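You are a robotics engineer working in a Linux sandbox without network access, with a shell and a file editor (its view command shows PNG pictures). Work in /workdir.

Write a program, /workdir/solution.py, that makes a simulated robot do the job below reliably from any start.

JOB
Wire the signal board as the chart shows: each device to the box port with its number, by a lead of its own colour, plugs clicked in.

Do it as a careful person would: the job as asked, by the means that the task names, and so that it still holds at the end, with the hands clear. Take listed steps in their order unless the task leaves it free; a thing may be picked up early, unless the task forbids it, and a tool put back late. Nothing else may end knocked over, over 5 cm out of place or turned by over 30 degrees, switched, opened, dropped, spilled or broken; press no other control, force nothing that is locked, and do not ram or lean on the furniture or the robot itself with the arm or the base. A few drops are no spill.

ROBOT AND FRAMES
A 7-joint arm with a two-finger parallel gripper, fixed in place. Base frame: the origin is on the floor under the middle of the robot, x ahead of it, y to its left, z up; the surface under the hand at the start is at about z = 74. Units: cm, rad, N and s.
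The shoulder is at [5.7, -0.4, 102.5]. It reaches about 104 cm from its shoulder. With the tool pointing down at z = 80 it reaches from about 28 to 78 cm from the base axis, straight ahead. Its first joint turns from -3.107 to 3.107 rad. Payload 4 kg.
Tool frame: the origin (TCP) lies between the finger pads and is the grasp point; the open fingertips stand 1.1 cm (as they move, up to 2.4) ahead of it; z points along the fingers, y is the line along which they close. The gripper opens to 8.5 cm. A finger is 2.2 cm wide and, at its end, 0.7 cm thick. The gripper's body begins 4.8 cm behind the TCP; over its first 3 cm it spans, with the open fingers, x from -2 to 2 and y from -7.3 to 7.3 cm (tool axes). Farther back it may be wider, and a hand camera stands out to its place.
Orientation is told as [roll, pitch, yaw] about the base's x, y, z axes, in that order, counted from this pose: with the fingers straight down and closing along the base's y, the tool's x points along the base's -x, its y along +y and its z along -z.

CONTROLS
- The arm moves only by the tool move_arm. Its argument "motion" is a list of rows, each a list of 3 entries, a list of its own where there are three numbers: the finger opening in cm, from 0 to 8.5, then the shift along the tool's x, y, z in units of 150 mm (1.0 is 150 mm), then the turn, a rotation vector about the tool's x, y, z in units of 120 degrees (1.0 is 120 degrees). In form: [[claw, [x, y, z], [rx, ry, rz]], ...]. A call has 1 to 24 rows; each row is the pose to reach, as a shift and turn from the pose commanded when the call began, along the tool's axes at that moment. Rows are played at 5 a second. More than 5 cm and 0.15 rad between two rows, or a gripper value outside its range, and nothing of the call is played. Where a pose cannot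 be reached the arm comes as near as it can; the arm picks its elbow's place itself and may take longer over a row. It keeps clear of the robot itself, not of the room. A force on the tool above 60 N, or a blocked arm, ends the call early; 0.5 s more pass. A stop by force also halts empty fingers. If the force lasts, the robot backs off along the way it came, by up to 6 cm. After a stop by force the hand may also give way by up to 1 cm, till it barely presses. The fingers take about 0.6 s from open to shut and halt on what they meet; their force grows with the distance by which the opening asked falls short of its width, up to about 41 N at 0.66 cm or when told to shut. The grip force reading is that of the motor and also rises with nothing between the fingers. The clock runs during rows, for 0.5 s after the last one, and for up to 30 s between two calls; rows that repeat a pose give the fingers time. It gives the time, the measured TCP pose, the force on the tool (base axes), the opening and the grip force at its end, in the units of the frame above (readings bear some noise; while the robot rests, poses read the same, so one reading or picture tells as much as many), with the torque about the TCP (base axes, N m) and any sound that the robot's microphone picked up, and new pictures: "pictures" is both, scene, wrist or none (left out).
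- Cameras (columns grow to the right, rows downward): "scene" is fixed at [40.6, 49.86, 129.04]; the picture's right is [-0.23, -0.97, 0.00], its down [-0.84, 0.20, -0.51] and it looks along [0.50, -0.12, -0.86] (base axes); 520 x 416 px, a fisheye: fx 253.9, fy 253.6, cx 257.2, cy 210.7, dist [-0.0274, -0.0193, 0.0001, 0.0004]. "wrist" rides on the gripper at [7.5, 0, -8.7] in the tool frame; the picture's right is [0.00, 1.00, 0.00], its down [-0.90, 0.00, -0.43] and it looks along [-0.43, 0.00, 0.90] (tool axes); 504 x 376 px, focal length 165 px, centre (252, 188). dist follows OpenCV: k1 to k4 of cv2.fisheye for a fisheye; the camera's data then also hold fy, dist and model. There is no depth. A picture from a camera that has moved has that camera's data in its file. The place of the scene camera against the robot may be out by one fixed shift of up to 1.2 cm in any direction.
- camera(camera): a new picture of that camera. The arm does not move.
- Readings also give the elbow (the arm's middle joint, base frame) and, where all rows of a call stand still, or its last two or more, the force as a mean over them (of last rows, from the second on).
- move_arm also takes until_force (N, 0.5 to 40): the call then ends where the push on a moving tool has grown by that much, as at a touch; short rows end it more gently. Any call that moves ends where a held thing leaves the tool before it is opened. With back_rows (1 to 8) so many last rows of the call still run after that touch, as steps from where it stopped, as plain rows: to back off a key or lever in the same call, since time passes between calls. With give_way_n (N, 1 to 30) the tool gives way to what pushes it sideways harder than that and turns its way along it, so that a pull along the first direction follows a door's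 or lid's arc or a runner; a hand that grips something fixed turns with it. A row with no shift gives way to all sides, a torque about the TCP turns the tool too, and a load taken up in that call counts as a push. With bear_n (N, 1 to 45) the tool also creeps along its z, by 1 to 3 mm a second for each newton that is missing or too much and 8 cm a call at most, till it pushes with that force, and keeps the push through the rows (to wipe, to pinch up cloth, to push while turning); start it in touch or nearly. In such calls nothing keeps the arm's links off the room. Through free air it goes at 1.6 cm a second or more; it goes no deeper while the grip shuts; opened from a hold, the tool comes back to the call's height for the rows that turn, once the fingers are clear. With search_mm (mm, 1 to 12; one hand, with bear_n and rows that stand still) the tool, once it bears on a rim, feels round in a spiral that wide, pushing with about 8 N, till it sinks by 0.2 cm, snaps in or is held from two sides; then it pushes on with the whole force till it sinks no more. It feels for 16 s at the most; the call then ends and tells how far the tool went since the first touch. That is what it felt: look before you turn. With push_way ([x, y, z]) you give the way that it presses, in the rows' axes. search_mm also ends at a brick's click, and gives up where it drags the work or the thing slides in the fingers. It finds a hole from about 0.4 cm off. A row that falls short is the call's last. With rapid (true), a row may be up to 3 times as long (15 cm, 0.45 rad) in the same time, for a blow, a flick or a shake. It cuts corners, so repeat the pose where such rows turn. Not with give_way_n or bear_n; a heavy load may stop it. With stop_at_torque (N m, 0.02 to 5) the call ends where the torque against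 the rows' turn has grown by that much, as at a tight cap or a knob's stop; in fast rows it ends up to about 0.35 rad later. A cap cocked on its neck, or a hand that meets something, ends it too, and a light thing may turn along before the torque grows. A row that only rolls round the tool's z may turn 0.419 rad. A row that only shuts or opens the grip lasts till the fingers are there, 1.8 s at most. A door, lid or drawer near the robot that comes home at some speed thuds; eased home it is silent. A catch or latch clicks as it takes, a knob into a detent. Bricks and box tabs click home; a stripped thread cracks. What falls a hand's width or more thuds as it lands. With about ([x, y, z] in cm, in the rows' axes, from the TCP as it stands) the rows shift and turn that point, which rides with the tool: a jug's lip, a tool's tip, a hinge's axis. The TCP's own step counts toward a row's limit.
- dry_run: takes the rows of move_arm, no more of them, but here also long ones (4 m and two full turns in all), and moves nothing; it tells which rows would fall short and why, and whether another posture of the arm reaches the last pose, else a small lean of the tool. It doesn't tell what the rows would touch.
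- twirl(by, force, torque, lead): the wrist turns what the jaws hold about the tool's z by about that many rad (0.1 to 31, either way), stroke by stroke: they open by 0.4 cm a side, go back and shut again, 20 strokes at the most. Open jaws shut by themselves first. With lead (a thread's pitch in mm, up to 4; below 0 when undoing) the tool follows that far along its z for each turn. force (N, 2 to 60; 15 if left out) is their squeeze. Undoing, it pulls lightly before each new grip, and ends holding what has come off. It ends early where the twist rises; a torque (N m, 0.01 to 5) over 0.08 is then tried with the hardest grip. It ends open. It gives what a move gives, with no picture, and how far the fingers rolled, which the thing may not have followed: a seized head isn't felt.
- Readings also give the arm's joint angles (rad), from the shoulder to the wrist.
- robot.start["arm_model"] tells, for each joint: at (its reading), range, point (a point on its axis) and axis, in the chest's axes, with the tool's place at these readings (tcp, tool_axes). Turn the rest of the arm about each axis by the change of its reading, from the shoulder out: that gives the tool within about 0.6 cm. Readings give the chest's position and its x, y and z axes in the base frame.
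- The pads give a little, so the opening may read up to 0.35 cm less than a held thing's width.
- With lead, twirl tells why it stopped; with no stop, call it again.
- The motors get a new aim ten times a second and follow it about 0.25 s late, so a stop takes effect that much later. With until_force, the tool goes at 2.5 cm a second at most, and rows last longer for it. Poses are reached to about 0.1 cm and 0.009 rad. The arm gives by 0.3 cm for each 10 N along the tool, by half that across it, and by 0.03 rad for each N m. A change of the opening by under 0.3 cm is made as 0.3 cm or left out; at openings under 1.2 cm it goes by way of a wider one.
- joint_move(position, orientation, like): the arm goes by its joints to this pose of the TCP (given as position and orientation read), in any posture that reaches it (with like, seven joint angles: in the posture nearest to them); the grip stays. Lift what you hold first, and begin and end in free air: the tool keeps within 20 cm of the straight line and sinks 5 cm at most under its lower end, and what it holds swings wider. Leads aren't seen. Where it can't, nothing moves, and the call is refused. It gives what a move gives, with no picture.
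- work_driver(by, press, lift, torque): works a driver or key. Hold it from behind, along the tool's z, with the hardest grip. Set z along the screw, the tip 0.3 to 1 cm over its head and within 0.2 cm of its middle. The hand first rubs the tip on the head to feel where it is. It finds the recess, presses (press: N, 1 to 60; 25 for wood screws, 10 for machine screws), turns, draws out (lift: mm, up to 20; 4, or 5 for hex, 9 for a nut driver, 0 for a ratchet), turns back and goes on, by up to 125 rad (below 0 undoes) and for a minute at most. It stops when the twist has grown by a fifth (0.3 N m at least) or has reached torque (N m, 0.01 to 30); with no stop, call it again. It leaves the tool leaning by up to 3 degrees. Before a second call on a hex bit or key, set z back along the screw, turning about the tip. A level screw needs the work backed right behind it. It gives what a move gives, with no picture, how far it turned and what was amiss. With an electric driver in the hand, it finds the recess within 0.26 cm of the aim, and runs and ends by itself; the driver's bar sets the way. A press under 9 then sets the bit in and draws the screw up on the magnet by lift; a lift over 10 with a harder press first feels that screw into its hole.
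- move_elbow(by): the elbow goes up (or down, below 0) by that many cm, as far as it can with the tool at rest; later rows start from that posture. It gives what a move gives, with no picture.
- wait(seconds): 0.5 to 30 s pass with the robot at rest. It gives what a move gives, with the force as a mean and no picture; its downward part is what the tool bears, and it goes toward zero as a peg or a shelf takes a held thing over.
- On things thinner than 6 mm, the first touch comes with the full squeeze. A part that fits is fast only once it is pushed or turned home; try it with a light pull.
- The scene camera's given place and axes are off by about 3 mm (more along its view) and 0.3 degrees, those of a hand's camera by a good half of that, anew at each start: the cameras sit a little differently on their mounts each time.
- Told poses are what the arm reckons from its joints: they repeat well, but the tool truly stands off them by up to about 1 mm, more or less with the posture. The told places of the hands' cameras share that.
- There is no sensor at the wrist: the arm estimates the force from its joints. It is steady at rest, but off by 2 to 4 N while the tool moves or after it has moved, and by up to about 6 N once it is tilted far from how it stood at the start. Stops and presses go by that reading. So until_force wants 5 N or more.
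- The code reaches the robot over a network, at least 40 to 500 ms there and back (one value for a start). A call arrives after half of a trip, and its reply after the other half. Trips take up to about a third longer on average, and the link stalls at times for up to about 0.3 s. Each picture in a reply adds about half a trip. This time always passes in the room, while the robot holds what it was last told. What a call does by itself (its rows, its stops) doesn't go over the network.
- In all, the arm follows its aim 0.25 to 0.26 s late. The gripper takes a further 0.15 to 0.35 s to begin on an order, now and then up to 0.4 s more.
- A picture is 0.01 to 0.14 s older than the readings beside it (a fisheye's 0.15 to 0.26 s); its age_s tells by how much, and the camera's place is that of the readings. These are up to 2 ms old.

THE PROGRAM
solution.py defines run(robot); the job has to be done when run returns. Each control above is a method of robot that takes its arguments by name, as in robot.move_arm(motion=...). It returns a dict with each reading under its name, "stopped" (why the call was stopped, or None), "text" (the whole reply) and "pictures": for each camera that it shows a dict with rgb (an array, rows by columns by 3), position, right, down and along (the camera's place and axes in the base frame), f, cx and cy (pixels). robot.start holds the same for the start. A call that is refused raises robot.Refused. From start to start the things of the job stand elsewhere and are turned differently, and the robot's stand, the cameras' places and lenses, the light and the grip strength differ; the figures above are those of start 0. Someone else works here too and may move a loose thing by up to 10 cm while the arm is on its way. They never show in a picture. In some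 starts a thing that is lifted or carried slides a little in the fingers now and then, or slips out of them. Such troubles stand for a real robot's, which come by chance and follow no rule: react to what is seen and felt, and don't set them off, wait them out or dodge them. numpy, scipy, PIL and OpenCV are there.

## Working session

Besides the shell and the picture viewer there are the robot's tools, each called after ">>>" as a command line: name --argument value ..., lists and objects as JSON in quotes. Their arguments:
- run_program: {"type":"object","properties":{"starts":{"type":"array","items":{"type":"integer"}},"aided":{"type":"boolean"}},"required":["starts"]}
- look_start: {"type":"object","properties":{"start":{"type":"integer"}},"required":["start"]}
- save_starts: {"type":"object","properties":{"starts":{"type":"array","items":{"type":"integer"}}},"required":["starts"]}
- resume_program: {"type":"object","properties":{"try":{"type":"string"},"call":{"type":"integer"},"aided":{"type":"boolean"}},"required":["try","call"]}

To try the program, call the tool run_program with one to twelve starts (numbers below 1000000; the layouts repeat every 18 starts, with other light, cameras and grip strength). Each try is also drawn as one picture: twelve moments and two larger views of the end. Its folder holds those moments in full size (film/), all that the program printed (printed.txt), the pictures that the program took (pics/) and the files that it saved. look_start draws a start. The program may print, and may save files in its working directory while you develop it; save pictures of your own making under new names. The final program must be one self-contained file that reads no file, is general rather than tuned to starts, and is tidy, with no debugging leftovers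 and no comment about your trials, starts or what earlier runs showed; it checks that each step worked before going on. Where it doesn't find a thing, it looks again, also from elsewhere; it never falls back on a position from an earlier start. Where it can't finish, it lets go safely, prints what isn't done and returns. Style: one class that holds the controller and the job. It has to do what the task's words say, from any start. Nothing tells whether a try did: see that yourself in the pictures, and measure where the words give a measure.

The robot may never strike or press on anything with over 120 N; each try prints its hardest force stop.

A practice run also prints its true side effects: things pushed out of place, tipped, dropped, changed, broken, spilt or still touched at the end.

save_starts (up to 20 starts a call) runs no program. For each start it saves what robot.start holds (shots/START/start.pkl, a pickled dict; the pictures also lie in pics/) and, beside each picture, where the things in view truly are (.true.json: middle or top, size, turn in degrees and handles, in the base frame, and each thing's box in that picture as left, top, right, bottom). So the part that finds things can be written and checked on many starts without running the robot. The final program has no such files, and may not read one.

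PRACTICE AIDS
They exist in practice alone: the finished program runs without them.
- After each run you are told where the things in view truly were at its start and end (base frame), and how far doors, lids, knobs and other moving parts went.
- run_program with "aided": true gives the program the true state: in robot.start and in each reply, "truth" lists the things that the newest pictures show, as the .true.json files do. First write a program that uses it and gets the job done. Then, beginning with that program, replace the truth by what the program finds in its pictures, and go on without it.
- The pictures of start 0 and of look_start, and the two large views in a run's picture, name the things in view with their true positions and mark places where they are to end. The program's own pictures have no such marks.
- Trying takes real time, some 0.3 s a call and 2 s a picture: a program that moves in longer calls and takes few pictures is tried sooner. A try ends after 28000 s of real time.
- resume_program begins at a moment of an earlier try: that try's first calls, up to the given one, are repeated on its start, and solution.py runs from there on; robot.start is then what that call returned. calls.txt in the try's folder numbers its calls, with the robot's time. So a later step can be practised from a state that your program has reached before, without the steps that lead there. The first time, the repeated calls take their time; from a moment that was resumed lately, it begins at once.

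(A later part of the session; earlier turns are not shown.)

```bash
cd /workdir; sed -n 980,1400p solution.py
```

```text
    def take_stock(self, shot):
        """Brings the list of loose plugs and the map of what lies on the table up to date."""
        found = [plug for plug in self.spot_plugs(shot) if plug.score > 0.65 and self.fixture_gap(plug.centre) > 0.5]
        unseen = [plug for plug in self.loose if not self.in_clear_view(shot, plug.centre)]
        self.loose = self.distinct(found + unseen)
        coloured = cv2.dilate(np.max([self.tint(shot, colour) for colour in COLOURS], 0), np.ones((3, 3)))
        seen = self.in_clear_view(shot, self.ground)
        self.clutter[seen] = sample(coloured, self.project(shot, self.ground[seen])) > 0.5
        return found

    def room_at(self, points):
        """Distance on the table to the nearest lead seen there."""
        room = cv2.distanceTransform((~self.clutter).astype(np.uint8), cv2.DIST_L2, 5) * 0.4
        return sample(room, (points - self.ground[0, 0]) @ self.board.axes[:, 1::-1] / 0.4)

    # -------------------------------------------------------------- grasping

    @staticmethod
    def grasp_poses(centres, ways, leans, flips, skews, rolls, bites):
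        """Tool poses that pinch a plug's barrel with a corner of the pads.

        The fingers lean towards the camera's side, which is that of the plug's tip
        or, flipped, of its tail; they may be skewed and rolled against the plug,
        and they reach past its axis by the bite.
        """
        pitch = np.arcsin(np.clip(ways[..., 2], -1, 1)) * (1 - 2 * flips)
        heading = heading_of(ways) + np.pi * flips + skews
        axes = (attitude(np.stack([heading, pitch, rolls], -1)) @ DOWN_AXES
                @ attitude(np.stack([0 * leans, leans, 0 * leans], -1)))
        slope = np.maximum(np.abs(np.sin(leans)), 1e-6)
        inward = np.minimum(bites / slope / 2, FINGER_HALF_WIDTH)
        spot = np.stack([np.sign(leans) * (inward - FINGER_HALF_WIDTH), 0 * leans,
                         FINGER_END - (bites - inward * slope) / np.cos(leans)], -1)
        return centres - (axes @ spot[..., None])[..., 0], axes

    def pose_cost(self, positions, axes, opening, margin=0.0, floor=0.1, shyness=2.5):
        """Cost of hand poses by reach and clearance; inf where one is not possible."""
        points, radii = self.hand_at(positions, axes, opening, with_plug=False)
        gap = self.fixture_gap(points) - radii - margin
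        low = points[..., 2] - radii - self.table - 1.5 * margin
        cost = np.full(len(positions), np.inf)
        free = (gap[:, :PADS].min(1) > 0.1) & (gap[:, PADS:].min(1) > 0.4) & (low.min(1) > floor)
        if free.any():
            joints, awkward = self.postures(positions[free], axes[free])
            cost[free] = (awkward + np.where(self.arm_gap(joints) > 1, 0, np.inf) + ramp(gap[free].min(1), 1.2, 0)
                          + shyness * self.tangle(points[free], radii).max(1))
        return cost

    @staticmethod
    def way_back(axes, way):
        """The direction in which fingers with these axes leave a plug without sweeping along it."""
        fingers = axes[..., 2]
        return unit(0.8 * unit((fingers @ way)[..., None] * way - fingers) - fingers + 0.5 * UP)

    def plan_grasp(self, plug, styles, by_pin=False):
        """The best grasp of a plug in one of these styles; all but the rough ones are fit for plugging."""
        raised = plug.centre[2] > self.table + PLUG_RADIUS + 0.2
        for_plugging = styles is not ROUGH
        places, openings = [0, 1.3], (READY, READY - 0.6)
        if for_plugging:
            places = [GRIP_PLACE, GRIP_PLACE + 0.4]
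            skews, rolls, bites = [0, -8, 8], [0], [BITE]
            if raised:
                skews, rolls, bites = [0, -10, 10], range(-180, 180, 15), [BITE, 0.9]
        elif by_pin:
            places, openings, skews, rolls, bites = [2.8, 3.05, 3.35], (1.3,), [0], [0], [BITE]
        elif raised:
            skews, rolls, bites = [0], range(-180, 180, 20), [0.4, 0.9]
        else:
            skews, rolls, bites = [0, -12, 12, -24, 24, -34, 34], [0, -9, 9], [BITE, 0.35]
        style, places, skews, rolls, bites = grid(range(len(styles)), places, np.radians(skews), np.radians(rolls), bites)
        leans, flips, wish = np.array(styles)[style].T
        wish = (wish + (places - places[0]) / np.ptp(places) + (8 if for_plugging else 4) * np.abs(skews)
                + 2.5 * np.abs(rolls) * length(plug.way[:2]) + 2 * (bites.max() - bites) + 2 * by_pin)
        positions, axes = self.grasp_poses(plug.centre + np.outer(places, plug.way), plug.way, np.radians(leans),
                                           flips, skews, rolls, bites)
        cost = np.array([wish + openings[0] - opening + self.pose_cost(positions, axes, opening)
                         + self.crowding(plug, positions, axes, opening + 2.0 * np.abs(skews), by_pin)
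                         for opening in openings])
        starts = positions + 5 * self.way_back(axes, plug.way)
        hopeful = cost.min(0) < min(cost.min() + 5, 20)
        cost[:, ~hopeful] = np.inf
        if hopeful.any():
            cost[:, hopeful] += self.pose_cost(starts[hopeful], axes[hopeful], READY, shyness=1.0)
        narrow, best = np.unravel_index(np.argmin(cost), cost.shape)
        if not np.isfinite(cost[narrow, best]):
            return None
        return Record(position=positions[best], axes=axes[best], cost=cost[narrow, best], for_plugging=for_plugging,
                      on_table=for_plugging and not raised, tolerance=0.42 if raised else 0.3,
                      opening=openings[narrow] + 2.0 * abs(skews[best]), width=2 * (PIN[0][1] if by_pin else PLUG_RADIUS))

    def missed(self, plug):
        """How often a plug at this place could not be measured or taken."""
        return sum(length(plug.centre - point) < 2.2 for point in self.misses)

    def forgive(self, place):
        """Drops the misses at a place whose plug has been moved."""
        self.misses = [point for point in self.misses if length(point - place) > 3]

    def any_grasp(self, plug, styles):
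        """A grasp fit for plugging, unless a rough one, by the barrel or the pin, is much better or is due a try."""
        missed, best = self.missed(plug), None
        for number, (kind, by_pin, extra) in enumerate(((styles, False, 0.0), (ROUGH, False, 4.0), (ROUGH, True, 4.0))):
            extra += 10 * (missed > 0 and number != missed % 3)
            grasp = self.plan_grasp(plug, kind, by_pin) if best is None or best.cost > extra + 1 else None
            if grasp and (best is None or grasp.cost + extra < best.cost):
                best = grasp
                best.cost += extra
        if best:
            best.cost += 1.5 * missed
        return best

    def bend_of(self, plug):
        """1 where the lead's other plug lies to the right of this one, -1 to the left, 0 if unknown."""
        right = np.cross(plug.way, UP)
        mates = [other.centre - plug.centre for other in self.loose if other.colour == plug.colour
                 and 1.5 < length(other.centre - plug.centre) < 7 and other.way @ plug.way > 0.6]
        return np.sign(min(mates, key=lambda m: abs(m @ plug.way) + abs(length(m) - 3.4)) @ right) if mates else 0

    @staticmethod
    def plug_gap(points, plug):
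        """About how far points are from a plug and the start of its cable."""
        along = (points - plug.centre) @ plug.way
        aside = length(points - plug.centre - along[..., None] * plug.way)
        return np.min([np.maximum(aside - max(near[1], far[1]), np.maximum(near[0] - along, along - far[0]))
                       for near, far in (CABLE, BOOT, BARREL, NUT, PIN)], 0)

    def crowding(self, plug, positions, axes, openings, by_pin):
        """Grows where the fingertips would come down on leads, or on plugs next to this one."""
        balls = self.hand_balls(0.0)[:PADS]
        spread = balls[:, :3] + np.sign(balls[:, 1:2]) * openings[:, None, None] * [0, 0.5, 0]
        points, radii = positions[:, None] + spread @ np.swapaxes(axes, -1, -2), balls[:, 3]
        low = ramp(points[..., 2] - radii - self.table, 1.5, 0.3) * (radii > 0)
        cost = 8 * (low * (self.room_at(points) < 0.15)).sum(1) / np.maximum(low.sum(1), 4)
        for other in [p for p in self.loose if 1.3 < length((p.centre - plug.centre)[:2]) < 8] + [plug] * by_pin:
            cost += 14 * ramp((self.plug_gap(points, other) - radii).min(1), 0.12, -0.35)
        return cost

    def inspect(self, colour, point, side, reach, heading, base, lean=0.2):
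        """The plugs of this colour within reach of a point, measured from two places."""
        shots = self.look_from([point - base * side, point + base * side], 16 + 0.5 * reach, heading, lean, 0.6)
        if shots is None:
            return []
        self.take_stock(shots[1])
        plugs = self.measure(shots, colour, point, reach)
        for plug in plugs:
            self.forget(plug)
        self.loose += plugs
        return plugs

    def forget(self, plug):
        self.loose = [other for other in self.loose if length((other.centre - plug.centre)[:2]) > 1.5]

    def feel_table(self):
        """Lowers the fingertips till they are just clear of the table, and gives its height."""
        position, axes = self.aim
        self.glide(position - 0.6 * UP, step=0.08, until_force=5.5)
        points, radii = self.hand_at(self.position, self.axes, self.opening)
        height = (points[:, 2] - radii).min()
        if height > self.table + 0.25:
            raise Trouble("the fingers met something beside the plug")
        self.glide(np.append(position[:2], self.position[2] + 0.08), axes)
        return height

    def pinch(self, plug, grasp):
        """Closes the fingers on a measured plug, if they get near enough to the planned pose."""
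        if self.popped:
            raise Trouble("a plug was heard to come out")
        self.opening = grasp.opening
        back = self.way_back(grasp.axes, plug.way)
        if not self.travel(grasp.position + 5 * back, grasp.axes):
            raise Trouble("the plug is out of reach")
        self.glide(grasp.position + 1.2 * back, step=1.2)
        self.glide(grasp.position, step=0.3, rest=1, until_force=9)
        if length(self.position - grasp.position) > grasp.tolerance:
            raise Trouble("the fingers met something beside the plug")
        if grasp.on_table:
            plug.centre[2] += self.feel_table() - self.table
        width = self.grip(0.0)
        way = self.axes.T @ plug.way
        centre = self.axes.T @ (plug.centre - self.position)
        if abs(width - grasp.width) > (0.16 if grasp.for_plugging else 0.12 + 0.22 * grasp.width):
            raise Trouble("the fingers did not close on the plug alone")
        self.held = Record(colour=plug.colour, centre=centre * [1, 0, 1], way=unit(way * [1, 0, 1]), width=grasp.width)

    def take(self, plug, grasp):
        """Pinches a loose plug and lifts it a little."""
        self.misses.append(plug.centre.copy())
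        self.pinch(plug, grasp)
        self.forgive(plug.centre)
        self.forget(plug)
        self.glide(grasp.position + 3 * UP, step=1.0)
        self.check_hold()

    def plan_cable_grasp(self, plug):
        """A stretch of cable behind a plug, with room for the fingers on both sides, and a grasp for it."""
        side, behind = level(heading_of(plug.way) + np.pi / 2), plug.centre - 6 * plug.way
        shots = self.look_from([behind - 3.5 * side, behind + 3.5 * side], 17, heading_of(behind), 0.1, 0.6)
        if shots is None:
            return None, None
        self.take_stock(shots[1])
        back, across, heights, skews = grid(np.arange(4, 13, 0.75), np.arange(-4, 4.01, 0.125), [0.3, 0.8, 1.3],
                                            np.radians(np.arange(-48, 49, 12)))
        centres = plug.centre + np.outer(back, np.cross(UP, side)) + np.outer(across, side)
        centres[:, 2] = self.table + heights
        ways = level(heading_of(plug.way) + skews)

        def tints(colours, offsets):
            spots = np.column_stack(grid([-1.1, 0, 1.1], offsets)) @ np.stack([ways, np.cross(UP, ways)], 1)
            pixels = [self.project(shot, centres[:, None] + spots) for shot in shots]
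            return np.array([sample(sum(self.tint(shot, colour) for colour in colours) * shot.free, where).mean(1)
                             for shot, where in zip(shots, pixels)])

        score = (tints([plug.colour], [-0.15, 0.15]).min(0) - 3 * tints(COLOURS, [-1.4, -0.7, 0.7, 1.4]).max(0)
                 - 0.02 * back - 0.03 * np.abs(across) - ramp(self.to_board(centres)[:, 0] - self.edge, 2.5, 1.0))
        kept, style = grid(np.argsort(-score)[:40], range(len(ROUGH)))
        leans, flips, wish = np.array(ROUGH)[style].T
        positions, axes = self.grasp_poses(centres[kept], ways[kept], np.radians(leans), flips, 0 * leans, 0 * leans,
                                           heights[kept] - 0.12)
        cost = (np.where(score[kept] > 0.2, -10 * score[kept], np.inf) + 3 * wish
                + sum(self.pose_cost(positions + rise * UP, axes, 1.3) for rise in (0, 5)))
        best = int(np.argmin(cost))
        if not np.isfinite(cost[best]):
            return None, None
        return (Record(colour=plug.colour, centre=centres[kept[best]], way=ways[kept[best]]),
                Record(position=positions[best], axes=axes[best], opening=1.3, width=CABLE_PINCHED,
                       on_table=True, tolerance=0.3, for_plugging=False))

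    def draw_aside(self, plug):
        """Draws a plug that is hard to get at into the open by its cable; gives its new place, or None if it can't."""
        cable, grasp = self.plan_cable_grasp(plug)
        if cable is None:
            return None
        self.take(cable, grasp)
        shifts = 5.5 * level(np.radians(np.arange(0, 360, 20)))
        places = plug.centre + shifts
        room = np.min([self.room_at(places), self.fixture_gap(places), self.to_board(places)[:, 0] - self.edge - 3], 0)
        cost = self.pose_cost(grasp.position + shifts + UP, np.array([grasp.axes] * len(shifts)), READY) - 2 * room
        shift = shifts[np.argmin(cost)] * np.isfinite(cost.min())
        self.glide(grasp.position + shift + 2 * UP, step=1.0)
        self.glide(grasp.position + shift + 0.5 * UP, step=0.3, until_force=7)
        self.withdraw()
        self.forgive(plug.centre)
        return plug.centre + shift

    def still_holds(self):
        return abs(self.reply["grip_width"] - self.held.width) < 0.12 + 0.27 * self.held.width

    def check_hold(self):
        if not self.still_holds():
            raise Trouble("the plug slipped out of the fingers")

    def withdraw(self):
        """Opens the fingers and draws them back a little."""
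        self.grip(max(self.opening, READY))
        self.held = None
        self.glide(self.aim[0] + 2 * UP - 3 * self.axes[:, 2], step=1.5)

    def lift_across(self, position, axes):
        """Takes a loose lead to a pose; where the board is in between, so high that the other plug passes over it."""
        track = np.linspace(self.position, position, 20) * [1, 1, 0] + (self.table + 1) * UP
        if self.fixture_gap(track[2:-2]).min() > 0.5:
            return self.travel(position, axes)

        def plan(here):
            goal = self.station(position, axes)
            heights, uprights, eases = grid([39.0, 34.0], [0.0, 1.0], [0.0, 0.4, 0.8])
            chains = [[here, *(self.eased(self.raised(end, height, 0, upright), ease) for end in (here, goal)), goal]
                      for height, upright, ease in zip(heights, uprights, eases)]
            return chains, 2 * (39 - heights)

        return self.take_route(plan)

    def set_down(self, centres, ways, cost, styles, bring, bend=0):
        """Brings the held plug to the best of these poses from which it can be taken in the best style, and lets go.

        It is brought in from the side of its mate, so that the two are drawn apart.
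        """
        cost = cost + sum(3 * (length(centres - point) < 4) for point in self.misses)
        order = np.argsort(cost)[:500]
        centres, ways, zero = centres[order], ways[order], np.zeros(len(order))
        lean, flip, _ = min(styles, key=lambda style: style[2])
        positions, axes = self.grasp_poses(centres, ways, zero + np.radians(lean), zero + flip, zero, zero, zero + BITE)
        cost = cost[order] + self.pose_cost(positions, axes, READY) + self.pose_cost(positions + 5 * UP, axes, READY)
        kept, tips = grid(np.argsort(cost)[:120], [0.0, 0.45, -0.45])
        centres, ways = centres[kept], ways[kept]
        side = np.sign(self.held.way[0])
        lean = np.pi / 2 - np.arctan2(abs(self.held.way[0]), self.held.way[2]) + np.arcsin(ways[:, 2]) - tips
        axes = attitude(np.column_stack([heading_of(ways) + np.pi * (side < 0), side * lean, 0 * lean]))
        positions = centres - axes @ self.held.centre + np.outer(0.15 + 1.8 * np.abs(tips), UP)
        starts = positions + 3.5 * UP + 6 * bend * unit(np.cross(ways, UP))
        cost = (cost[kept] + 3 * np.abs(tips) + self.pose_cost(positions, axes, READY, floor=-1.0)
                + self.pose_cost(starts, axes, READY))
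        for best in np.argsort(cost)[:4]:
            if np.isfinite(cost[best]) and bring(starts[best], axes[best]):
                self.glide(positions[best] + 1.5 * UP, step=1.0)
                self.glide(positions[best], step=0.3, until_force=7)
                self.withdraw()
                return centres[best]
        raise Trouble("there is no place to lay the plug")

    def lay_within_reach(self, styles, bend):
        """Lays a loose lead's plug on a free spot where it can be taken for plugging; gives that spot."""
        start, way = self.position + self.axes @ self.held.centre, self.axes @ self.held.way
        now = heading_of(way) if abs(way[2]) < 0.9 else angles_of(self.axes)[0]
        u, v, heading = grid(np.arange(self.edge + 6, 24, 3.0), range(-48, 49, 3), np.radians(range(-100, 101, 20)))
        centres, ways = self.from_board(np.column_stack([u, v, 0 * u + PLUG_RADIUS - BOARD_HEIGHT])), level(heading)
        mates = centres + 4 * bend * np.cross(ways, UP)
        room = np.min([np.minimum(self.room_at(spots), self.fixture_gap(spots))
                       for spots in [centres + s * ways for s in (-4, -1, 2, 4)] + [mates]], 0)
        wrist = centres - 27 * ways - self.arm.point[0]
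        cost = (length(centres - start) / 10 + 0.7 * np.abs(wrap(heading - now)) + 6 * ramp(room, 4.0, 1.5)
                + 8 * ramp(length(wrist[:, :2]), 62, 72) + 3 * ramp(length(centres[:, :2]), 62, 76)
                + sum(4 * ramp(self.to_board(spots)[:, 0], self.edge + 11, self.edge - 3) ** 2 * 3
                      for spots in (centres, mates - 14 * ways, mates + 2 * ways)))
        return self.set_down(centres, ways, np.where(room > 1.5, cost, np.inf), styles, self.lift_across, bend)

    def stand_free_end(self, wire):
        """Stands a lead's second plug on its tip, along the board's front and at a new place; gives that place.

        It keeps its angle to the line from the first plug, so that it does not spring back.
        """
        anchor, = self.seated_of(wire)
        base, start = self.socket_point(anchor), self.position + self.axes @ self.held.centre
        twist = np.clip(wrap(heading_of(self.axes @ self.held.way) - heading_of(start - base)), -0.8, 0.8)
        u, aside, skew = grid(self.lane() + np.array([1.5, 0, -1.5]), np.arange(-12, 13, 2.0), [-0.25, 0, 0.25])
        tips = self.from_board(np.column_stack([u, self.slot_v(anchor[1]) + aside, 0 * u + 0.4 - BOARD_HEIGHT]))
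        ways = unit(level(heading_of(tips - base) + twist + skew) - 0.37 * UP)
        cost = (np.abs(length(tips - base) - 14) / 3 + length(tips - start) / 15 + 2 * np.abs(skew)
                + 3 * ramp(np.abs(ways @ self.board.axes[:, 0]), 0.5, 0.95)
                + 6 * ramp(self.room_at(tips - 1.5 * ways), 4.0, 1.0)
                + sum(3 * ramp(length(tips - TIP * ways - place), 6, 2) for place in wire.places))
        wire.places.append(self.set_down(tips - TIP * ways, ways, cost, wire.styles, self.travel))
        return wire.places[-1]

    # -------------------------------------------------------------- plugging

    def upright_poses(self, point, bearings, held=None):
        """Tool poses that hold the plug pin down with its tip at the point, the hand standing off along the bearings."""
        held = held or self.held or USUAL_HOLD
        lean = -np.arctan2(held.way[0], held.way[2])
        axes = attitude(np.column_stack([bearings + np.pi * (lean > 0), 0 * bearings + lean, 0 * bearings]))
        return point - axes @ (held.centre + TIP * held.way), axes

    def rate_bearings(self, socket, held=None):
        """The bearings from which the hand might plug into a socket, and their costs."""
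        bearings = np.radians(np.arange(-175, 180, 5))
        positions, axes = self.upright_poses(self.socket_point(socket) - PIN_LENGTH * UP, bearings, held)
        cost = sum(self.pose_cost(positions - back * axes[:, :, 2], axes, READY - 0.5, shyness=0.7) for back in (0, 6))
        finished_side = self.sweep * bearings > 0
        cost += np.abs(np.abs(bearings) - np.pi / 2)
        cost += 4.0 * ~finished_side if socket[0] == "device" else 1.2 * finished_side
        cost += sum(3 * ramp(np.abs(wrap(bearings - bad)), 0.6, 0.2) for at, bad in self.bad_bearings if at == socket)
        return bearings, cost + 3 * ramp(np.abs(bearings), 1.4, 0.7)

    def plan_insertion(self, socket, side=0):
        """The bearing from which the hand best reaches a socket, if need be from the given side."""
        bearings, cost = self.rate_bearings(socket)
        best = int(np.argmin(cost + 7 * (side * bearings < 0)))
        if not np.isfinite(cost[best]):
            raise Trouble("the socket cannot be reached")
        return bearings[best]

    def styles_for(self, socket, styles, discount):
        """These ways to pinch a plug, each made dearer by the trouble of reaching the socket in it."""
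        extra = []
        for angle in np.radians([lean for lean, _, _ in styles]):
            held = Record(centre=USUAL_HOLD.centre * [np.sign(angle), 1, 1],
                          way=np.array([np.sign(angle) * np.cos(angle), 0, abs(np.sin(angle))]))
            extra.append(min(self.rate_bearings(socket, held)[1].min(), 20))
        return [(lean, flip, wish + more - min(extra) - discount) for (lean, flip, wish), more in zip(styles, extra)]

    def hover(self, socket, bearing, height):
        positions, axes = self.upright_poses(self.socket_point(socket) + height * UP, np.array([bearing]))
        return self.station(positions[0], axes[0])

    def lane(self):
        return (self.edge + PLATE_SPAN[0]) / 2

    def spot_hanging_end(self, expected):
        """How far from the expected place the held lead's other plug hangs, along u and v; None if it does not show.

        It shows as a round patch of colour with bare ground on most sides, as the cable leaves it on one only.
        """
        shot = self.shoot()
        eye = self.eye(shot)[0]
        offsets = np.column_stack(grid(*[np.arange(-11, 11.1, 0.25)] * 2))
        centres = expected + offsets @ self.board.axes[:, :2].T
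        rings = np.multiply.outer([0.45, 1.7], level(np.arange(18) * np.pi / 9))
        pixels = self.project(shot, centres[:, None, None] + rings)
        inside, around = np.moveaxis(sample(self.tint(shot, self.held.colour) * shot.free, pixels), 1, 0)
        covered = np.maximum(around, 1 - sample(shot.free, pixels[:, 1]))
        beyond = np.min([np.roll(covered, k, 1)[:, :12].max(1) for k in range(18)], 0)
        score = (inside.mean(1) - 0.8 * around.mean(1) - 0.4 * beyond - 0.02 * length(offsets)
                 - 0.35 * self.hidden(centres + 0.3 * (centres - eye), eye))
        for plug in self.loose:
            score[length(pixels.mean((1, 2)) - self.project(shot, plug.centre)) < 7] -= 0.3
        return offsets[np.argmax(score)] if score.max() > 0.45 else None

    def centre_hanging_end(self, expected):
        """Shifts the hand till the held lead's other plug hangs at the expected place; False if it does not show."""
        self.note(self.robot.wait(seconds=3))
        error = self.spot_hanging_end(expected)
        if error is None:
            self.glide(self.aim[0] - 4 * self.board.axes[:, 0], step=0.45, rest=8)
            error = self.spot_hanging_end(expected)
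        shift = np.array([4.0, 0.0]) if error is None else -np.clip(error * (np.abs(error) > [0.8, 2.5]), -8, 8)
        if shift.any():
            self.glide(self.aim[0] + self.board.axes[:, :2] @ shift, step=0.45, rest=4)
        return error is not None

    def carry_lead(self, wire, bearing):
        """Hoists a lead by its held plug, stands its free end in front of the board and goes to the device.

        Gives the point where the free end was stood, which is another one at each try.
        """
        goal = self.hover(wire.device, bearing, 2.0)
        side = -np.sign(bearing)
        offsets = np.arange(-4.0, 14.0)
        u = self.lane() + 1.2 + wire.inwards
        spots = np.column_stack(grid([u], self.slot_v(wire.device[1]) + side * offsets, [-BOARD_HEIGHT]))
```

```bash
cd /workdir; sed -n 1400,1720p solution.py
```

```text
        spots = np.column_stack(grid([u], self.slot_v(wire.device[1]) + side * offsets, [-BOARD_HEIGHT]))
        crowded = (6 if wire.landings else 20) * ramp(self.room_at(self.from_board(spots)), 5.0, 0.0)
        spot = spots[np.argmin(np.abs(offsets - LANDINGS[wire.landings % len(LANDINGS)]) + crowded), :2]
        along = heading_of(-side * self.board.axes[:, 1])
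        slant = goal[4] + np.radians(42)
        inner = PLATE_SPAN[0] - 3

        def over(u, v, height, heading, lean):
            """The station from which the free end hangs over this spot."""
            offset = 7.5 * level(heading) - 2.0 * wire.bend * level(heading - np.pi / 2)
            return np.array([*(self.from_board([u, v, height]) + offset), heading, lean, 0.0])

        def hoist(here):
            chains, extra = [], []
            u0, v0, _ = self.to_board(here[:3] - 7.5 * level(here[3]))
            beside = u0 > inner and abs(v0) > PLATE_SPAN[2]
            start = np.array([max(u0, inner), np.sign(v0) * max(abs(v0), 30) if beside else v0])
            gate = np.array([inner, np.sign(v0) * 28]) if beside else spot
            for pull, swing, ease in zip(*grid([0.0, 0.3, 0.6, 1.0], [0.0, 0.5], [0.0, 0.35, 0.7])):
                hoisted = over(*(start + pull * (gate - start)), 30, here[3] + swing * (along - here[3]), slant)
                chain = [(here + hoisted) / 2 + [0, 0, 2, 0, 0, 0], hoisted]
                if beside:
                    chain.append(over(*gate, 30, (hoisted[3] + along) / 2, slant))
                chain.append(over(*spot, 29, along, slant))
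                chains.append([here] + [self.eased(station, ease) for station in chain]
                              + [self.eased(over(*spot, 26.5, along, slant - 0.28), ease / 2)])
                extra.append(20 * pull + 10 * swing + 15 * ease)
            return chains, np.array(extra)

        def land(here):
            touching = here - [0, 0, 4, 0, 0.05, 0]
            stood = [over(*spot, height, along, goal[4] * share) for height, share in ((11, 1.0), (13, 0.7), (15, 0.3))]
            return [[here, touching, low, goal + [0, 0, 2.5, 0, 0, 0], goal] for low in stood], np.array([0, 10, 20])

        if not self.take_route(hoist):
            raise Trouble("there is no way to the front of the board")
        if not self.centre_hanging_end(self.from_board([*spot, 26.5 - HANGING_LENGTH])) and wire.snarls < 2:
            wire.snarls += 1
            raise Trouble("the lead's other plug does not hang free")
        if not self.take_route(land, step=1.5):
            raise Trouble("there is no way to the device")
        return self.from_board([*spot, -BOARD_HEIGHT])

    def carry_free_end(self, anchor, socket, bearing):
        """Takes the second plug over the first one to its socket."""
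        goal = self.hover(socket, bearing, 2.0)
        base = self.socket_point(anchor)
        raising = np.sign(self.held.way[0])

        def plan(here):
            chains, extra = [], []
            for top, slant in zip(*grid([18.0, 15.0, 12.0], [0.7, 1.0, 0.4])):
                up = np.array([*here[:2], base[2] + 10, here[3], (here[4] + goal[4] + raising * slant) / 2, here[5] / 2])
                up[:2] += 0.2 * (base - here[:3])[:2]
                over = np.array([*(base + self.board.axes @ [-3, 0, top]), goal[3], goal[4] + raising * slant, 0])
                above = np.array([*goal[:2], base[2] + top - 3, goal[3], goal[4] + raising * 0.35, 0])
                above[:2] += (2 * level(bearing) + 0.2 * (base - goal[:3]))[:2]
                chains.append([here, up, over, above, goal + [0, 0, 3, 0, 0, 0], goal])
                extra.append(3 * (18 - top) + 5 * abs(slant - 0.7))
            return chains, np.array(extra)

        if not self.take_route(plan, rest=2):
            raise Trouble("there is no way to the socket")

    def tip_height(self, socket):
        tip = self.position + self.axes @ (self.held.centre + TIP * self.held.way)
        return tip[2] - self.socket_point(socket)[2]

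    def peck(self, socket, position, axes, clear, force):
        """Lowers the pin at one spot till it bears with this force; gives how high its tip then is over the board."""
        over = position + clear * UP
        lifted = np.append(self.aim[0][:2], over[2])
        self.play(self.line(lifted, axes, 1.0) + self.line(over, axes, 1.0, (lifted, axes)))
        self.glide(position + (clear - 0.7 - 0.1 * force) * UP, step=0.12, until_force=force)
        return self.tip_height(socket)

    def feel_top(self, socket, position, axes, force):
        """The height at which the pin's tip meets the top beside the socket, where no cable lies."""
        surface = self.peck(socket, position - 1.4 * self.board.axes[:, 0], axes, 0.7, force)
        if surface > 0.25:
            surface = min(surface, self.peck(socket, position + 1.15 * self.board.axes[:, 0], axes, surface + 0.4, force))
        return surface

    def find_hole(self, socket, position, axes, surface, count, force):
        """Feels for the socket with the pin at so many spots round a pose; gives the pose that fits, or None."""
        across = axes[:, 1]
        out = np.cross(across, UP)
        spots = np.column_stack(grid(np.arange(-4, 5), np.arange(-2, 3))).astype(float)
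        spots[:, 0] += spots[:, 1] % 2 / 2
        spots *= [0.25, 0.21]
        for a, b in spots[np.argsort(np.hypot(spots[:, 0], 1.7 * spots[:, 1]), kind="stable")][:count]:
            shift = a * out + b * across
            height = self.peck(socket, position + shift, axes, surface + 0.05 * force, force)
            if height < surface - 0.12 - 0.01 * force:
                return position + shift
        return None

    def straighten(self, socket, offset, surface, share):
        """Turns the hand about the pin in the socket, as this share of the offset at which it was found may be a tilt."""
        if length(offset) > 0.2:
            position, axes = self.aim
            pivot = self.socket_point(socket) + (surface - 0.3) * UP
            tilt = turn(np.cross(UP, -share * offset / max(length(offset) / 0.6, 1)) / TIP)
            self.glide(pivot + tilt @ (position - pivot), tilt @ axes, step=0.3)

    def entries(self, socket, position, axes, bearing):
        """The shifts to the sides from which the pin has room to slide to its socket."""
        shifts = np.vstack([reach * level(bearing + ENTRIES) for reach in (3.4, 2.2)])
        room = self.fixture_gap(self.socket_point(socket) + shifts + 2.5 * UP) > 1.7
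        return shifts[room & np.isfinite(self.pose_cost(position + shifts, np.array([axes] * len(shifts)), READY - 0.5))]

    def slide_in(self, socket, position, axes, surface, entry):
        """Slides the pin low to the socket from one side, which pushes cables out of its way; True if it sinks in."""
        low = position + (min(surface, 0.2) + 0.15) * UP
        corners = [self.aim[0], low + 7 * UP, low + entry + 7 * UP, low + entry + 1.4 * UP]
        self.play([pose for a, b in zip(corners, corners[1:]) for pose in self.line(b, axes, 1.2, (a, axes))])
        self.glide(low + entry, step=0.3, until_force=7)
        if self.glide(low, step=0.3, rest=1, until_force=8):
            self.glide(low - 0.55 * UP, step=0.15, until_force=7)
        return self.tip_height(socket) < min(surface, 0.2) - 0.2

    def push_home(self, socket, surface, pushes):
        """Pushes the plug in, rocking it in widening circles, as it jams unless it stands straight."""
        position, axes = self.aim
        straight = position + axes @ self.held.centre
        drift = np.zeros(3)
        for radius, force in pushes:
            sink = np.clip(0.07 * (force + self.idle - self.reply["ft_force"][2]), 0.05, 0.7)
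            position = position - np.clip(0.6 * drift, -0.1, 0.1) - sink * UP
            circle = [(position + radius * level(a), axes) for a in np.linspace(0, 2.25 * np.pi, 10 * (radius > 0))]
            self.play(self.line(position, axes, 0.25) + circle + [(position, axes)])
            drift = (self.position + self.axes @ self.held.centre - straight) * [1, 1, 0]
            if self.clicked or self.tip_height(socket) < surface - PIN_LENGTH - 0.7:
                break
        self.glide(self.position + 0.05 * UP, axes, step=0.5)
        return self.clicked

    def insert(self, socket, bearing):
        """Plugs the held plug into a socket, lets go and backs away."""
        self.check_hold()
        self.idle = self.reply["ft_force"][2]
        self.clicked = False
        positions, axes = self.upright_poses(self.socket_point(socket), np.array([bearing]))
        position, axes = positions[0], axes[0]
        hole, felt = position, 0
        for number, entry in enumerate([None, None, *self.entries(socket, position, axes, bearing)[:4]]):
            if number == 1 and felt:
                continue
            count, force = (21, 11) if number % 2 and not felt else (11, 6)
            surface = self.feel_top(socket, hole, axes, force)
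            if surface < -0.35 - 0.025 * force:
                raise Trouble("the plug has turned in the fingers")
            sunk = entry is not None and self.slide_in(socket, hole, axes, surface, entry)
            found = hole if sunk else self.find_hole(socket, hole, axes, surface, count, force)
            if found is not None:
                hole, felt = found, felt + 1
                self.straighten(socket, hole - position, surface, (1.5, 0.5, 1.0, 0.5)[felt % 4])
                if self.push_home(socket, surface, PUSHES if entry is None else PUSHES[:5]):
                    break
            self.check_hold()
        else:
            self.bad_bearings.append((socket, bearing))
            self.blocked = socket if felt else None
            raise Trouble("the plug did not click in")
        self.seated.add(socket)
        self.leave(socket, bearing)

    def leave(self, socket, bearing):
        """Lets go of a seated plug; where its lead catches on the hand, notes both of its plugs as strained."""
        self.grip(READY - 0.5)
        self.held = None
        if not self.back_away(socket, bearing):
            wire, = (wire for wire in self.wires if socket in (wire.device, wire.port))
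            self.strained.update({end: wire for end in self.seated_of(wire) if self.pressed.count(end) < 3})
        self.opening = READY

    def back_away(self, socket, bearing):
        """Draws the open fingers off a seated plug and out of reach of the leads; False if one pulled at the hand.

        A lead with both ends in may have looped round the hand, mostly from below,
        so the hand first rises at a port, and tries other ways out where it feels a pull.
        """
        position, axes = self.aim
        back, out = -axes[:, 2], level(bearing)
        side = axes[:, 1] * np.sign(axes[:, 1] @ self.board.axes[:, 0]) * (1 if socket[0] == "port" else -1)
        clear = position + 3.2 * back + 0.3 * out
        steps = [9 * UP, 5 * UP, 6.5 * side, 6 * UP - 4 * side, 3 * side + 2 * UP]
        steps.insert(3 if socket[0] == "port" else 0, 0 * UP)
        steps.sort(key=lambda step: length(step - self.exits.get(socket, np.inf)) > 2)
        legs = np.array([7 * back + 3 * out + 3 * UP, 8 * back + 2 * UP, 3 * back + 7 * UP, 5 * back])
        free = True
        self.glide(clear, axes, step=1.5)
        for start in clear + np.array(steps):
            goals = start + np.vstack([np.zeros(3), legs])
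            possible = np.isfinite(self.pose_cost(goals, np.array([axes] * len(goals)), READY, margin=0.3))
            if not (possible[0] and possible[1:].any()):
                continue
            if self.feel_way(start, axes):
                if self.feel_way(start + legs[np.argmax(possible[1:])], axes):
                    if not free:
                        self.exits[socket] = start - clear
                    return free
                self.glide(start, axes, step=1.5)
            free = False
            self.glide(clear, axes, step=1.5)
        self.glide(clear + 3 * back + 5 * UP, step=0.5)
        return free

    def feel_way(self, position, axes):
        """Moves slowly towards a pose; False if something held the hand back."""
        step = max(0.3, length(position - self.aim[0]) / 23.9)
        return self.glide(position, axes, step, until_force=7.5) or not self.reply["stopped"]

    def pinch_seated(self, socket, wire, side, higher=0.0):
        """Pinches a plug in its socket, as for plugging or that much higher; gives the bearing of the hand."""
        self.seated.remove(socket)
        try:
            bearing, tip = self.plan_insertion(socket, side), self.socket_point(socket) - PIN_LENGTH * UP
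            positions, axes = self.upright_poses(tip, np.array([bearing]))
            self.bad_bearings.append((socket, bearing))
            self.pinch(Record(colour=wire.colour, centre=tip + TIP * UP, way=-UP),
                       Record(position=positions[0] + higher * UP, axes=axes[0], opening=READY, width=2 * PLUG_RADIUS,
                              on_table=False, tolerance=0.55, for_plugging=True))
            self.bad_bearings.pop()
        finally:
            self.seated.add(socket)
        return bearing

    def unplug(self, socket, wire):
        """Takes a plug out of its socket again."""
        self.pinch_seated(socket, wire, -wire.bend)
        self.glide(self.aim[0] + 3 * UP, step=1.0)
        if self.popped or self.still_holds():
            self.seated.remove(socket)
        self.popped = False
        self.check_hold()

    def press_again(self, socket, wire):
        """Pushes home a plug that may have been drawn part of the way out."""
        self.pressed.append(socket)
        bearing = self.pinch_seated(socket, wire, 0)
        self.idle, self.clicked = self.reply["ft_force"][2], False
        self.push_home(socket, 0.0, PUSHES[:5])
        self.leave(socket, bearing)

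    def turn_neighbour(self, socket):
        """Turns a plug of the lead that passes nearest to a blocked socket, so that its cable takes another course."""
        point = self.socket_point(socket)
        ends = [(segment_distance(point, self.socket_point(wire.device), self.socket_point(wire.port))
                 + 0.2 * length(self.socket_point(end) - point) + 1.5 * self.turned.count(end), end, wire)
                for wire in self.wires if len(self.seated_of(wire)) == 2 for end in self.seated_of(wire)]
        if not ends:
            return
        _, end, wire = min(ends, key=lambda entry: entry[0])
        self.turned.append(end)
        bearing = self.pinch_seated(end, wire, 0, higher=0.6)
        self.seated.remove(end)
        arcs = []
        for way in (1, -1):
            bearings = bearing + way * np.radians(np.arange(0, 101, 5))
            positions, axes = self.upright_poses(self.socket_point(end) - PIN_LENGTH * UP, bearings)
            possible = np.isfinite(sum(self.pose_cost(positions - back * axes[:, :, 2], axes, READY) for back in (0, 6)))
            possible &= self.awkwardness(self.follow(self.joints, positions[None], axes[None])[0][0]) < 3
            arcs.append(list(zip(bearings, positions, axes))[:max(1, np.cumprod(possible).sum())])
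        self.seated.add(end)
        bearings, positions, axes = zip(*max(arcs, key=len))
        self.play(list(zip(positions, axes)), until_force=15)
        self.leave(end, bearings[-1])

    # ------------------------------------------------------------------- job

    def survey(self):
        """Finds the board, the chart and the leads, and calibrates the hand's camera on the way."""
        self.take_ready_posture()
        self.grip(READY)
        for x, y in ((58, 6), (58, -20), (58, 30), (45, 0), (72, 0)):
            shot = self.look(np.array([x, y, self.table + BOARD_HEIGHT]), 44, 0, 0.25)
            if shot:
                self.read_white(shot)
                self.board = self.spot_board(shot)
            if self.board:
                break
        else:
            raise Trouble("the board was not found")
        self.chart = Record(origin=self.board.origin, axes=self.board.axes, low=(20, -60, -9), high=(60, 60, 28))
        overview = shot
        for aside in (0, 15, -15):
            shot = self.look(self.from_board([26, aside, 0]), 48, 0, 0.7)
            if shot and self.find_chart(shot):
                break
        views = [self.look(self.from_board([3, v, 0]), distance, heading, lean) for v, distance, heading, lean in
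                 ((4, 20, 1.5, 0.35), (0, 21, 0, 0.1), (0, 20, 0, 0.65), (-4, 20, -1.5, 0.35))]
        height = self.feel_height()
        scans = [self.look(self.from_board([u, v, -BOARD_HEIGHT]), 30, 0, 0.1) for u, v in
                 ((-4, -28), (18, -28), (18, 30), (-4, 30))]
        views, scans = [s for s in views if s], [s for s in scans if s]
        if not self.calibrate(views + scans, height):
            raise Trouble("the board could not be measured")
        self.find_edge(overview)
        self.wires = self.read_wiring(views)
        if not self.wires:
            raise Trouble("the labels could not be read")
        self.sweep = 1 if self.to_board(self.arm.point[0])[1] < 0 else -1
        self.wires.sort(key=lambda wire: self.sweep * wire.port[1])
        u, v = np.meshgrid(np.arange(self.edge - 3, 40, 0.4), np.arange(-60, 60, 0.4), indexing="ij")
        self.ground = self.from_board(np.stack([u, v, 0 * u + 0.3 - BOARD_HEIGHT], -1))
        self.clutter = np.zeros(u.shape, bool)
        for shot in scans:
            self.take_stock(shot)

    def scan(self, point, distance=28):
        shot = self.look(point, distance, heading_of(point), 0.15, strict=0.5)
        return self.take_stock(shot) if shot else []

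    def scan_table(self):
        for u, v in ((-4, -28), (18, -30), (18, 30), (-4, 30), (-12, 0), (30, 36), (30, -36), (4, 48), (4, -48), (17, 0)):
            self.scan(self.from_board([u, v, -BOARD_HEIGHT]), 30)

    def best_of(self, plugs, rate, styles):
        """The plug with the least sum of its rating and its grasp's cost, and that grasp, if it has one."""
        plugs = sorted((plug for plug in plugs if np.isfinite(rate(plug))), key=rate)
```

```bash
cd /workdir; sed -n 1720,2012p solution.py; cat ed.py
```

```text
        plugs = sorted((plug for plug in plugs if np.isfinite(rate(plug))), key=rate)
        best = (np.inf, plugs[0] if plugs else None, None)
        for plug in plugs:
            grasp = rate(plug) < best[0] and self.any_grasp(plug, styles)
            if grasp and rate(plug) + grasp.cost < best[0]:
                best = (rate(plug) + grasp.cost, plug, grasp)
        return best[1:]

    def search(self, wire, points, rate):
        """Looks round each point in turn for a plug in any attitude; gives the first and its grasp, if it has one."""
        for point, lean in points:
            ahead, left, _ = self.board.axes.T
            plugs = self.inspect(wire.colour, point, left, 8.0, heading_of(ahead), 5.0, lean)
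            plugs = [plug for plug in plugs if np.isfinite(rate(plug))]
            if plugs and self.seated_of(wire):
                plugs = [min(plugs, key=rate)]
            if plugs:
                return self.best_of(plugs, rate, wire.styles)
        return None, None

    def surroundings(self, point):
        """Points on the table that cover the area round this one, nearest first, each with a lean to look at it."""
        u, v, _ = self.to_board(point)
        places = [(np.clip(u + a, self.lane(), 18), v + b, 1 - BOARD_HEIGHT) for a in (0, -11, 11) for b in (0, -11, 11)]
        places = sorted(set(places), key=lambda place: np.hypot(place[0] - u, place[1] - v))
        return [(point, 0.2) for point in self.from_board(places)]

    @staticmethod
    def is_known(plug, others):
        return any(length(plug.centre - other.centre) < 1.2 and plug.way @ other.way > 0.9 for other in others)

    def find_lead(self, wire, bend):
        """A plug of a loose lead of the wire's colour, and a grasp for it if it could be measured and has one.

        Leads in front of the board go first, then those on the side where it is finished, while few arch in the way.
        """
        free_ends = [other.end for other in self.wires if other.colour == wire.colour and len(self.seated_of(other)) == 1]

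        def rate(plug):
            u, v, _ = self.to_board(plug.centre)
            if any(length(plug.centre - end) < 2.5 for end in free_ends):
                return np.inf
            in_lane = u < PLATE_SPAN[0] and abs(v) < PLATE_SPAN[2] + 3
            return u / 3 - 9 * (1.3 if in_lane else self.sweep * np.sign(v)) - 2.5 * bend * self.bend_of(plug)

        while self.stale:
            self.scan(self.stale.pop())
        if wire.end is not None:
            point, wire.end = wire.end, None
            plug, grasp = self.search(wire, self.surroundings(point),
                                      lambda p: np.inf if self.is_known(p, wire.others) else length(p.centre - point) / 2)
            if plug:
                wire.bend = self.bend_of(plug) or wire.bend * (length(plug.centre - point) < 2.5)
                return plug, grasp
        scanned = False
        for _ in range(5):
            plug, grasp = self.best_of([p for p in self.loose if p.colour == wire.colour], rate, wire.styles)
            if plug and (grasp is None or self.missed(plug) >= 2):
                return plug, None
            if plug:
                rough, heading = plug, heading_of(plug.centre)
                heading += 0.5 * wrap(heading_of(rough.way) - heading) * grasp.for_plugging
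                plugs = self.inspect(wire.colour, rough.centre, unit(np.cross(UP, rough.way)), 2.0, heading, 3.5)
                plug, grasp = self.best_of(plugs, lambda p: 3 * length(p.centre - rough.centre), wire.styles)
                if plug is None:
                    self.misses.append(rough.centre)
                    self.forget(rough)
                    self.scan(rough.centre)
            elif scanned:
                places = [(u, v, 1 - BOARD_HEIGHT) for u in (self.lane() + 2, 2, 13) for v in (-22, -11, 0, 11, 22)]
                plug, grasp = self.search(wire, [(point, 0.2) for point in self.from_board(places)], rate)
            else:
                self.scan_table()
                scanned = True
            if plug:
                wire.bend = self.bend_of(plug)
                return plug, grasp
        wire.steps += 3
        raise Trouble("no %s lead could be found" % wire.colour)

    def hangs_over_edge(self, point):
        """Whether a lead was last seen crossing the table's front edge near this point."""
        local = self.to_board(self.ground)
        strip = (np.abs(local[..., 0] - self.edge - 0.3) < 0.5) & (np.abs(local[..., 1] - self.to_board(point)[1]) < 10)
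        return self.clutter[strip].sum() >= 3

    def find_free_end(self, wire, anchor):
        """The measured second plug of a lead that has one end in the anchor socket, and a grasp for it."""
        base = self.socket_point(anchor)

        def rate(plug):
            lying = plug.centre[2] < self.table + PLUG_RADIUS + 0.1
            if self.is_known(plug, wire.others) or length(plug.centre - base) > 28 or (lying and self.bend_of(plug)):
                return np.inf
            return length(plug.centre - wire.end) / 4 + 3 * lying + 2 * ramp(plug.way @ unit(base - plug.centre), 0, 0.7)

        places = [place for place in self.surroundings(wire.end) if length(place[0] - base) < 24]
        places.insert(1, (self.from_board([PLATE_SPAN[0] - 0.6, self.to_board(wire.end)[1], 2.5 - BOARD_HEIGHT]), 0.7))
        plug, grasp = self.search(wire, places, rate)
        if grasp:
            return plug, grasp
        if self.hangs_over_edge(wire.end):
            wire.inwards = min(wire.inwards + 2.7, 3.5)
        else:
            wire.inwards = wire.inwards - 1.5 if wire.inwards > -1 else 1.5
        return None, None

    def take_lead(self, wire):
        """Takes a loose lead by one plug; False if it first had to be laid within reach."""
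        plug, grasp = self.find_lead(wire, -np.sign(self.plan_insertion(wire.device)))
        wire.end = plug.centre
        wire.others = [p for p in self.loose if p.colour == wire.colour and length(p.centre - plug.centre) > 5.5]
        if (grasp is None or self.missed(plug) >= 2 or (wire.moves < 3 and grasp.cost > 10)
                or (wire.moves == 0 and plug.score < 0.8)):
            wire.moves += 1
            place = self.draw_aside(plug)
            if place is not None:
                wire.end = place
                return False
        if grasp is None:
            self.forget(plug)
            wire.end = None
            raise Trouble("the plug cannot be got at")
        self.take(plug, grasp)
        self.stale.append(plug.centre - 4 * plug.way)
        self.loose = [p for p in self.loose if p.colour != plug.colour or length(p.centre - plug.centre) > 5.5]
        if not grasp.for_plugging:
            wire.end, wire.moves = self.lay_within_reach(wire.styles, wire.bend), wire.moves + 1
            return False
        self.clutter &= segment_distance(self.ground, plug.centre + 2 * plug.way, plug.centre - 17 * plug.way) > 6
        return True

    def plug_first_end(self, wire):
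        bearing = self.plan_insertion(wire.device, -wire.bend)
        wire.end = self.carry_lead(wire, bearing)
        wire.moves, wire.places, wire.landings = 0, [], wire.landings + 1
        if wire.landings > 1:
            self.bad_bearings.append((wire.device, bearing))
        self.insert(wire.device, bearing)

    def seated_of(self, wire):
        return [socket for socket in (wire.device, wire.port) if socket in self.seated]

    def advance(self, wire):
        """Takes the next step that a wire needs."""
        if self.held is not None:
            self.let_go()
        if not self.seated_of(wire):
            wire.styles = self.styles_for(wire.device, STEEP, wire.moves)
            if self.take_lead(wire):
                self.plug_first_end(wire)
            return
        anchor, = self.seated_of(wire)
        socket = wire.port if anchor == wire.device else wire.device
        wire.styles = self.styles_for(socket, SHALLOW, 2 * wire.moves)
        plug, grasp = self.find_free_end(wire, anchor) if wire.moves < 4 else (None, None)
        if plug is None:
            self.forgive(wire.end)
            self.unplug(anchor, wire)
            self.plug_first_end(wire)
            return
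        wire.end, wire.moves = plug.centre, wire.moves + 1
        self.take(plug, grasp)
        if grasp.for_plugging:
            bearing = self.plan_insertion(socket)
            self.carry_free_end(anchor, socket, bearing)
            self.insert(socket, bearing)
        else:
            wire.end = self.stand_free_end(wire)

    def let_go(self):
        """Lowers the held plug onto what is under it and opens the fingers; gives its place."""
        tip = self.position + self.axes @ (self.held.centre + TIP * self.held.way)
        self.glide(self.position - max(tip[2] - self.table - PLUG_RADIUS, 0) * UP, step=0.4, until_force=7)
        place = self.position + self.axes @ self.held.centre
        self.withdraw()
        return place

    def recover(self, wire):
        """Gets the hand free after a step that failed, laying down what it holds."""
        if self.held is not None:
            place = self.position + self.axes @ self.held.centre
            if not self.seated_of(wire):
                way = np.linspace(wire.end, place, 1 + int(length(place - wire.end) / 20 + 0.7))
                self.stale += [np.append(point[:2], self.table) for point in way]
            wire.end = place
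            self.grip(0.0)
            if self.still_holds():
                self.glide(self.aim[0] + 4 * UP, step=1.0)
                try:
                    if self.seated_of(wire):
                        wire.end = self.stand_free_end(wire)
                    else:
                        wire.end = self.lay_within_reach(STEEP, wire.bend)
                except Trouble:
                    wire.end = self.let_go()
                return
        self.withdraw()
        if self.awkwardness(self.joints) > 2.5:
            self.take_ready_posture()

    def is_empty(self, shot, socket):
        """Whether a picture from nearly above shows the socket's colourless hole, and not yellow blurred with blue."""
        point, circle = self.socket_point(socket), level(np.arange(12) * np.pi / 6)
        sight = self.eye(shot)[0] - point
        pixels = self.project(shot, point + np.multiply.outer([0.15, 1.0, 0.55], circle))
        if length(sight[:2]) > 0.45 * sight[2] or sample(shot.free, pixels).min() < 0.9:
            return False
        hole, ring, _ = np.ptp(sample(shot.rgb / self.white, pixels), axis=-1)
        light = np.percentile(shot.rgb.max(-1)[shot.free > 0], 80)
        blurred = min(sample(self.tint(shot, colour), pixels[2]).max() for colour in ("yellow", "blue")) > 0.25
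        return not blurred and hole.mean() < max(0.48 * np.percentile(ring, 30), 0.07 * light)

    def check_sockets(self, known):
        """Looks whether a plug has been pulled out; the known loose plugs are not that one.

        If one was heard, it looks twice and one picture is proof; else it takes two.
        """
        heard, self.popped, count, sightings = self.popped, False, len(self.seated), []
        places = [self.socket_local(socket)[1] for socket in self.seated] or [0.0]
        for u, margin, way in ((6.5, 2, self.sweep), (9.0, -2, -self.sweep)):
            for v in np.linspace(min(places) - margin, max(places) + margin, 2 + int(np.ptp(places) / 8))[::way]:
                shot = self.look(self.from_board([u, v, 0]), 29, heading_of(self.board.axes[:, 0]), 0.1)
                sightings += [socket for socket in self.seated if shot and self.is_empty(shot, socket)]
            for wire in self.wires:
                for socket in self.seated_of(wire):
                    if sightings.count(socket) >= (1 if heard else 2):
                        self.seated.remove(socket)
                        wire.end, wire.moves = self.socket_point(socket), 0
                        wire.others = [plug for plug in known if plug.colour == wire.colour]
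            if len(self.seated) < count or not (heard or sightings):
                break

    def next_wire(self, last):
        """The wire to work on: the last one while it is under way, else the first that is not done."""
        waiting = [wire for wire in self.wires if len(self.seated_of(wire)) < 2 and wire.steps < 32]
        if any(wire is last for wire in waiting) and self.seated_of(last):
            return last
        return min(waiting, key=lambda wire: wire.steps // 8, default=None)

    def work(self):
        """Takes step after step till every wire is done and seen to be so, or has used up its steps."""
        wire, unchecked = self.next_wire(None), False
        while wire:
            known = list(self.loose)
            wire.steps += 1
            if not self.attempt(self.advance, wire):
                self.attempt(self.recover, wire)
            socket, self.blocked = self.blocked, None
            if socket and self.held is None and not self.attempt(self.turn_neighbour, socket):
                self.attempt(self.withdraw)
            unchecked |= self.next_wire(wire) is None
            for _ in range(8):
                if self.strained and not self.popped:
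                    socket, its_wire = self.strained.popitem()
                    if socket in self.seated and not self.attempt(self.press_again, socket, its_wire):
                        self.attempt(self.withdraw)
                elif self.popped or unchecked:
                    unchecked = not self.attempt(self.check_sockets, known)
            wire = self.next_wire(wire)

    def attempt(self, step, *arguments):
        """Whether a step went through; if not, it says why."""
        try:
            step(*arguments)
        except (Trouble, ValueError) as trouble:
            print("Trouble:", trouble)
            return False
        return True

    def run(self):
        try:
            self.survey()
            self.work()
        except Trouble as trouble:
            print("Stopped:", trouble)
        try:
            if self.held is not None:
                self.let_go()
            self.glide(self.raised(self.here(), 32, 0, 0)[:3])
        except Trouble as trouble:
            print("The hand could not be taken clear:", trouble)
        undone = [wire.port[1] + 1 for wire in self.wires if len(self.seated_of(wire)) < 2]
        if not self.wires:
            print("Not done: no device is wired.")
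        elif undone:
            print("Not done: the leads to ports", ", ".join(map(str, sorted(undone))))
        else:
            print("Every device is wired to its port.")


def run(robot):
    SignalBoardJob(robot).run()
def sub(path, a, b, count=1):
    path='/workdir/src/'+path+('' if path.endswith('.py') else '.py')
    s=open(path).read(); assert a in s, (path,a); open(path,'w').write(s.replace(a,b,count))
def between(path, start, end, new):
    path='/workdir/src/'+path+('' if path.endswith('.py') else '.py')
    s=open(path).read(); a=s.index(start); b=s.index(end,a) if end else len(s); open(path,'w').write(s[:a]+new+s[b:])
```

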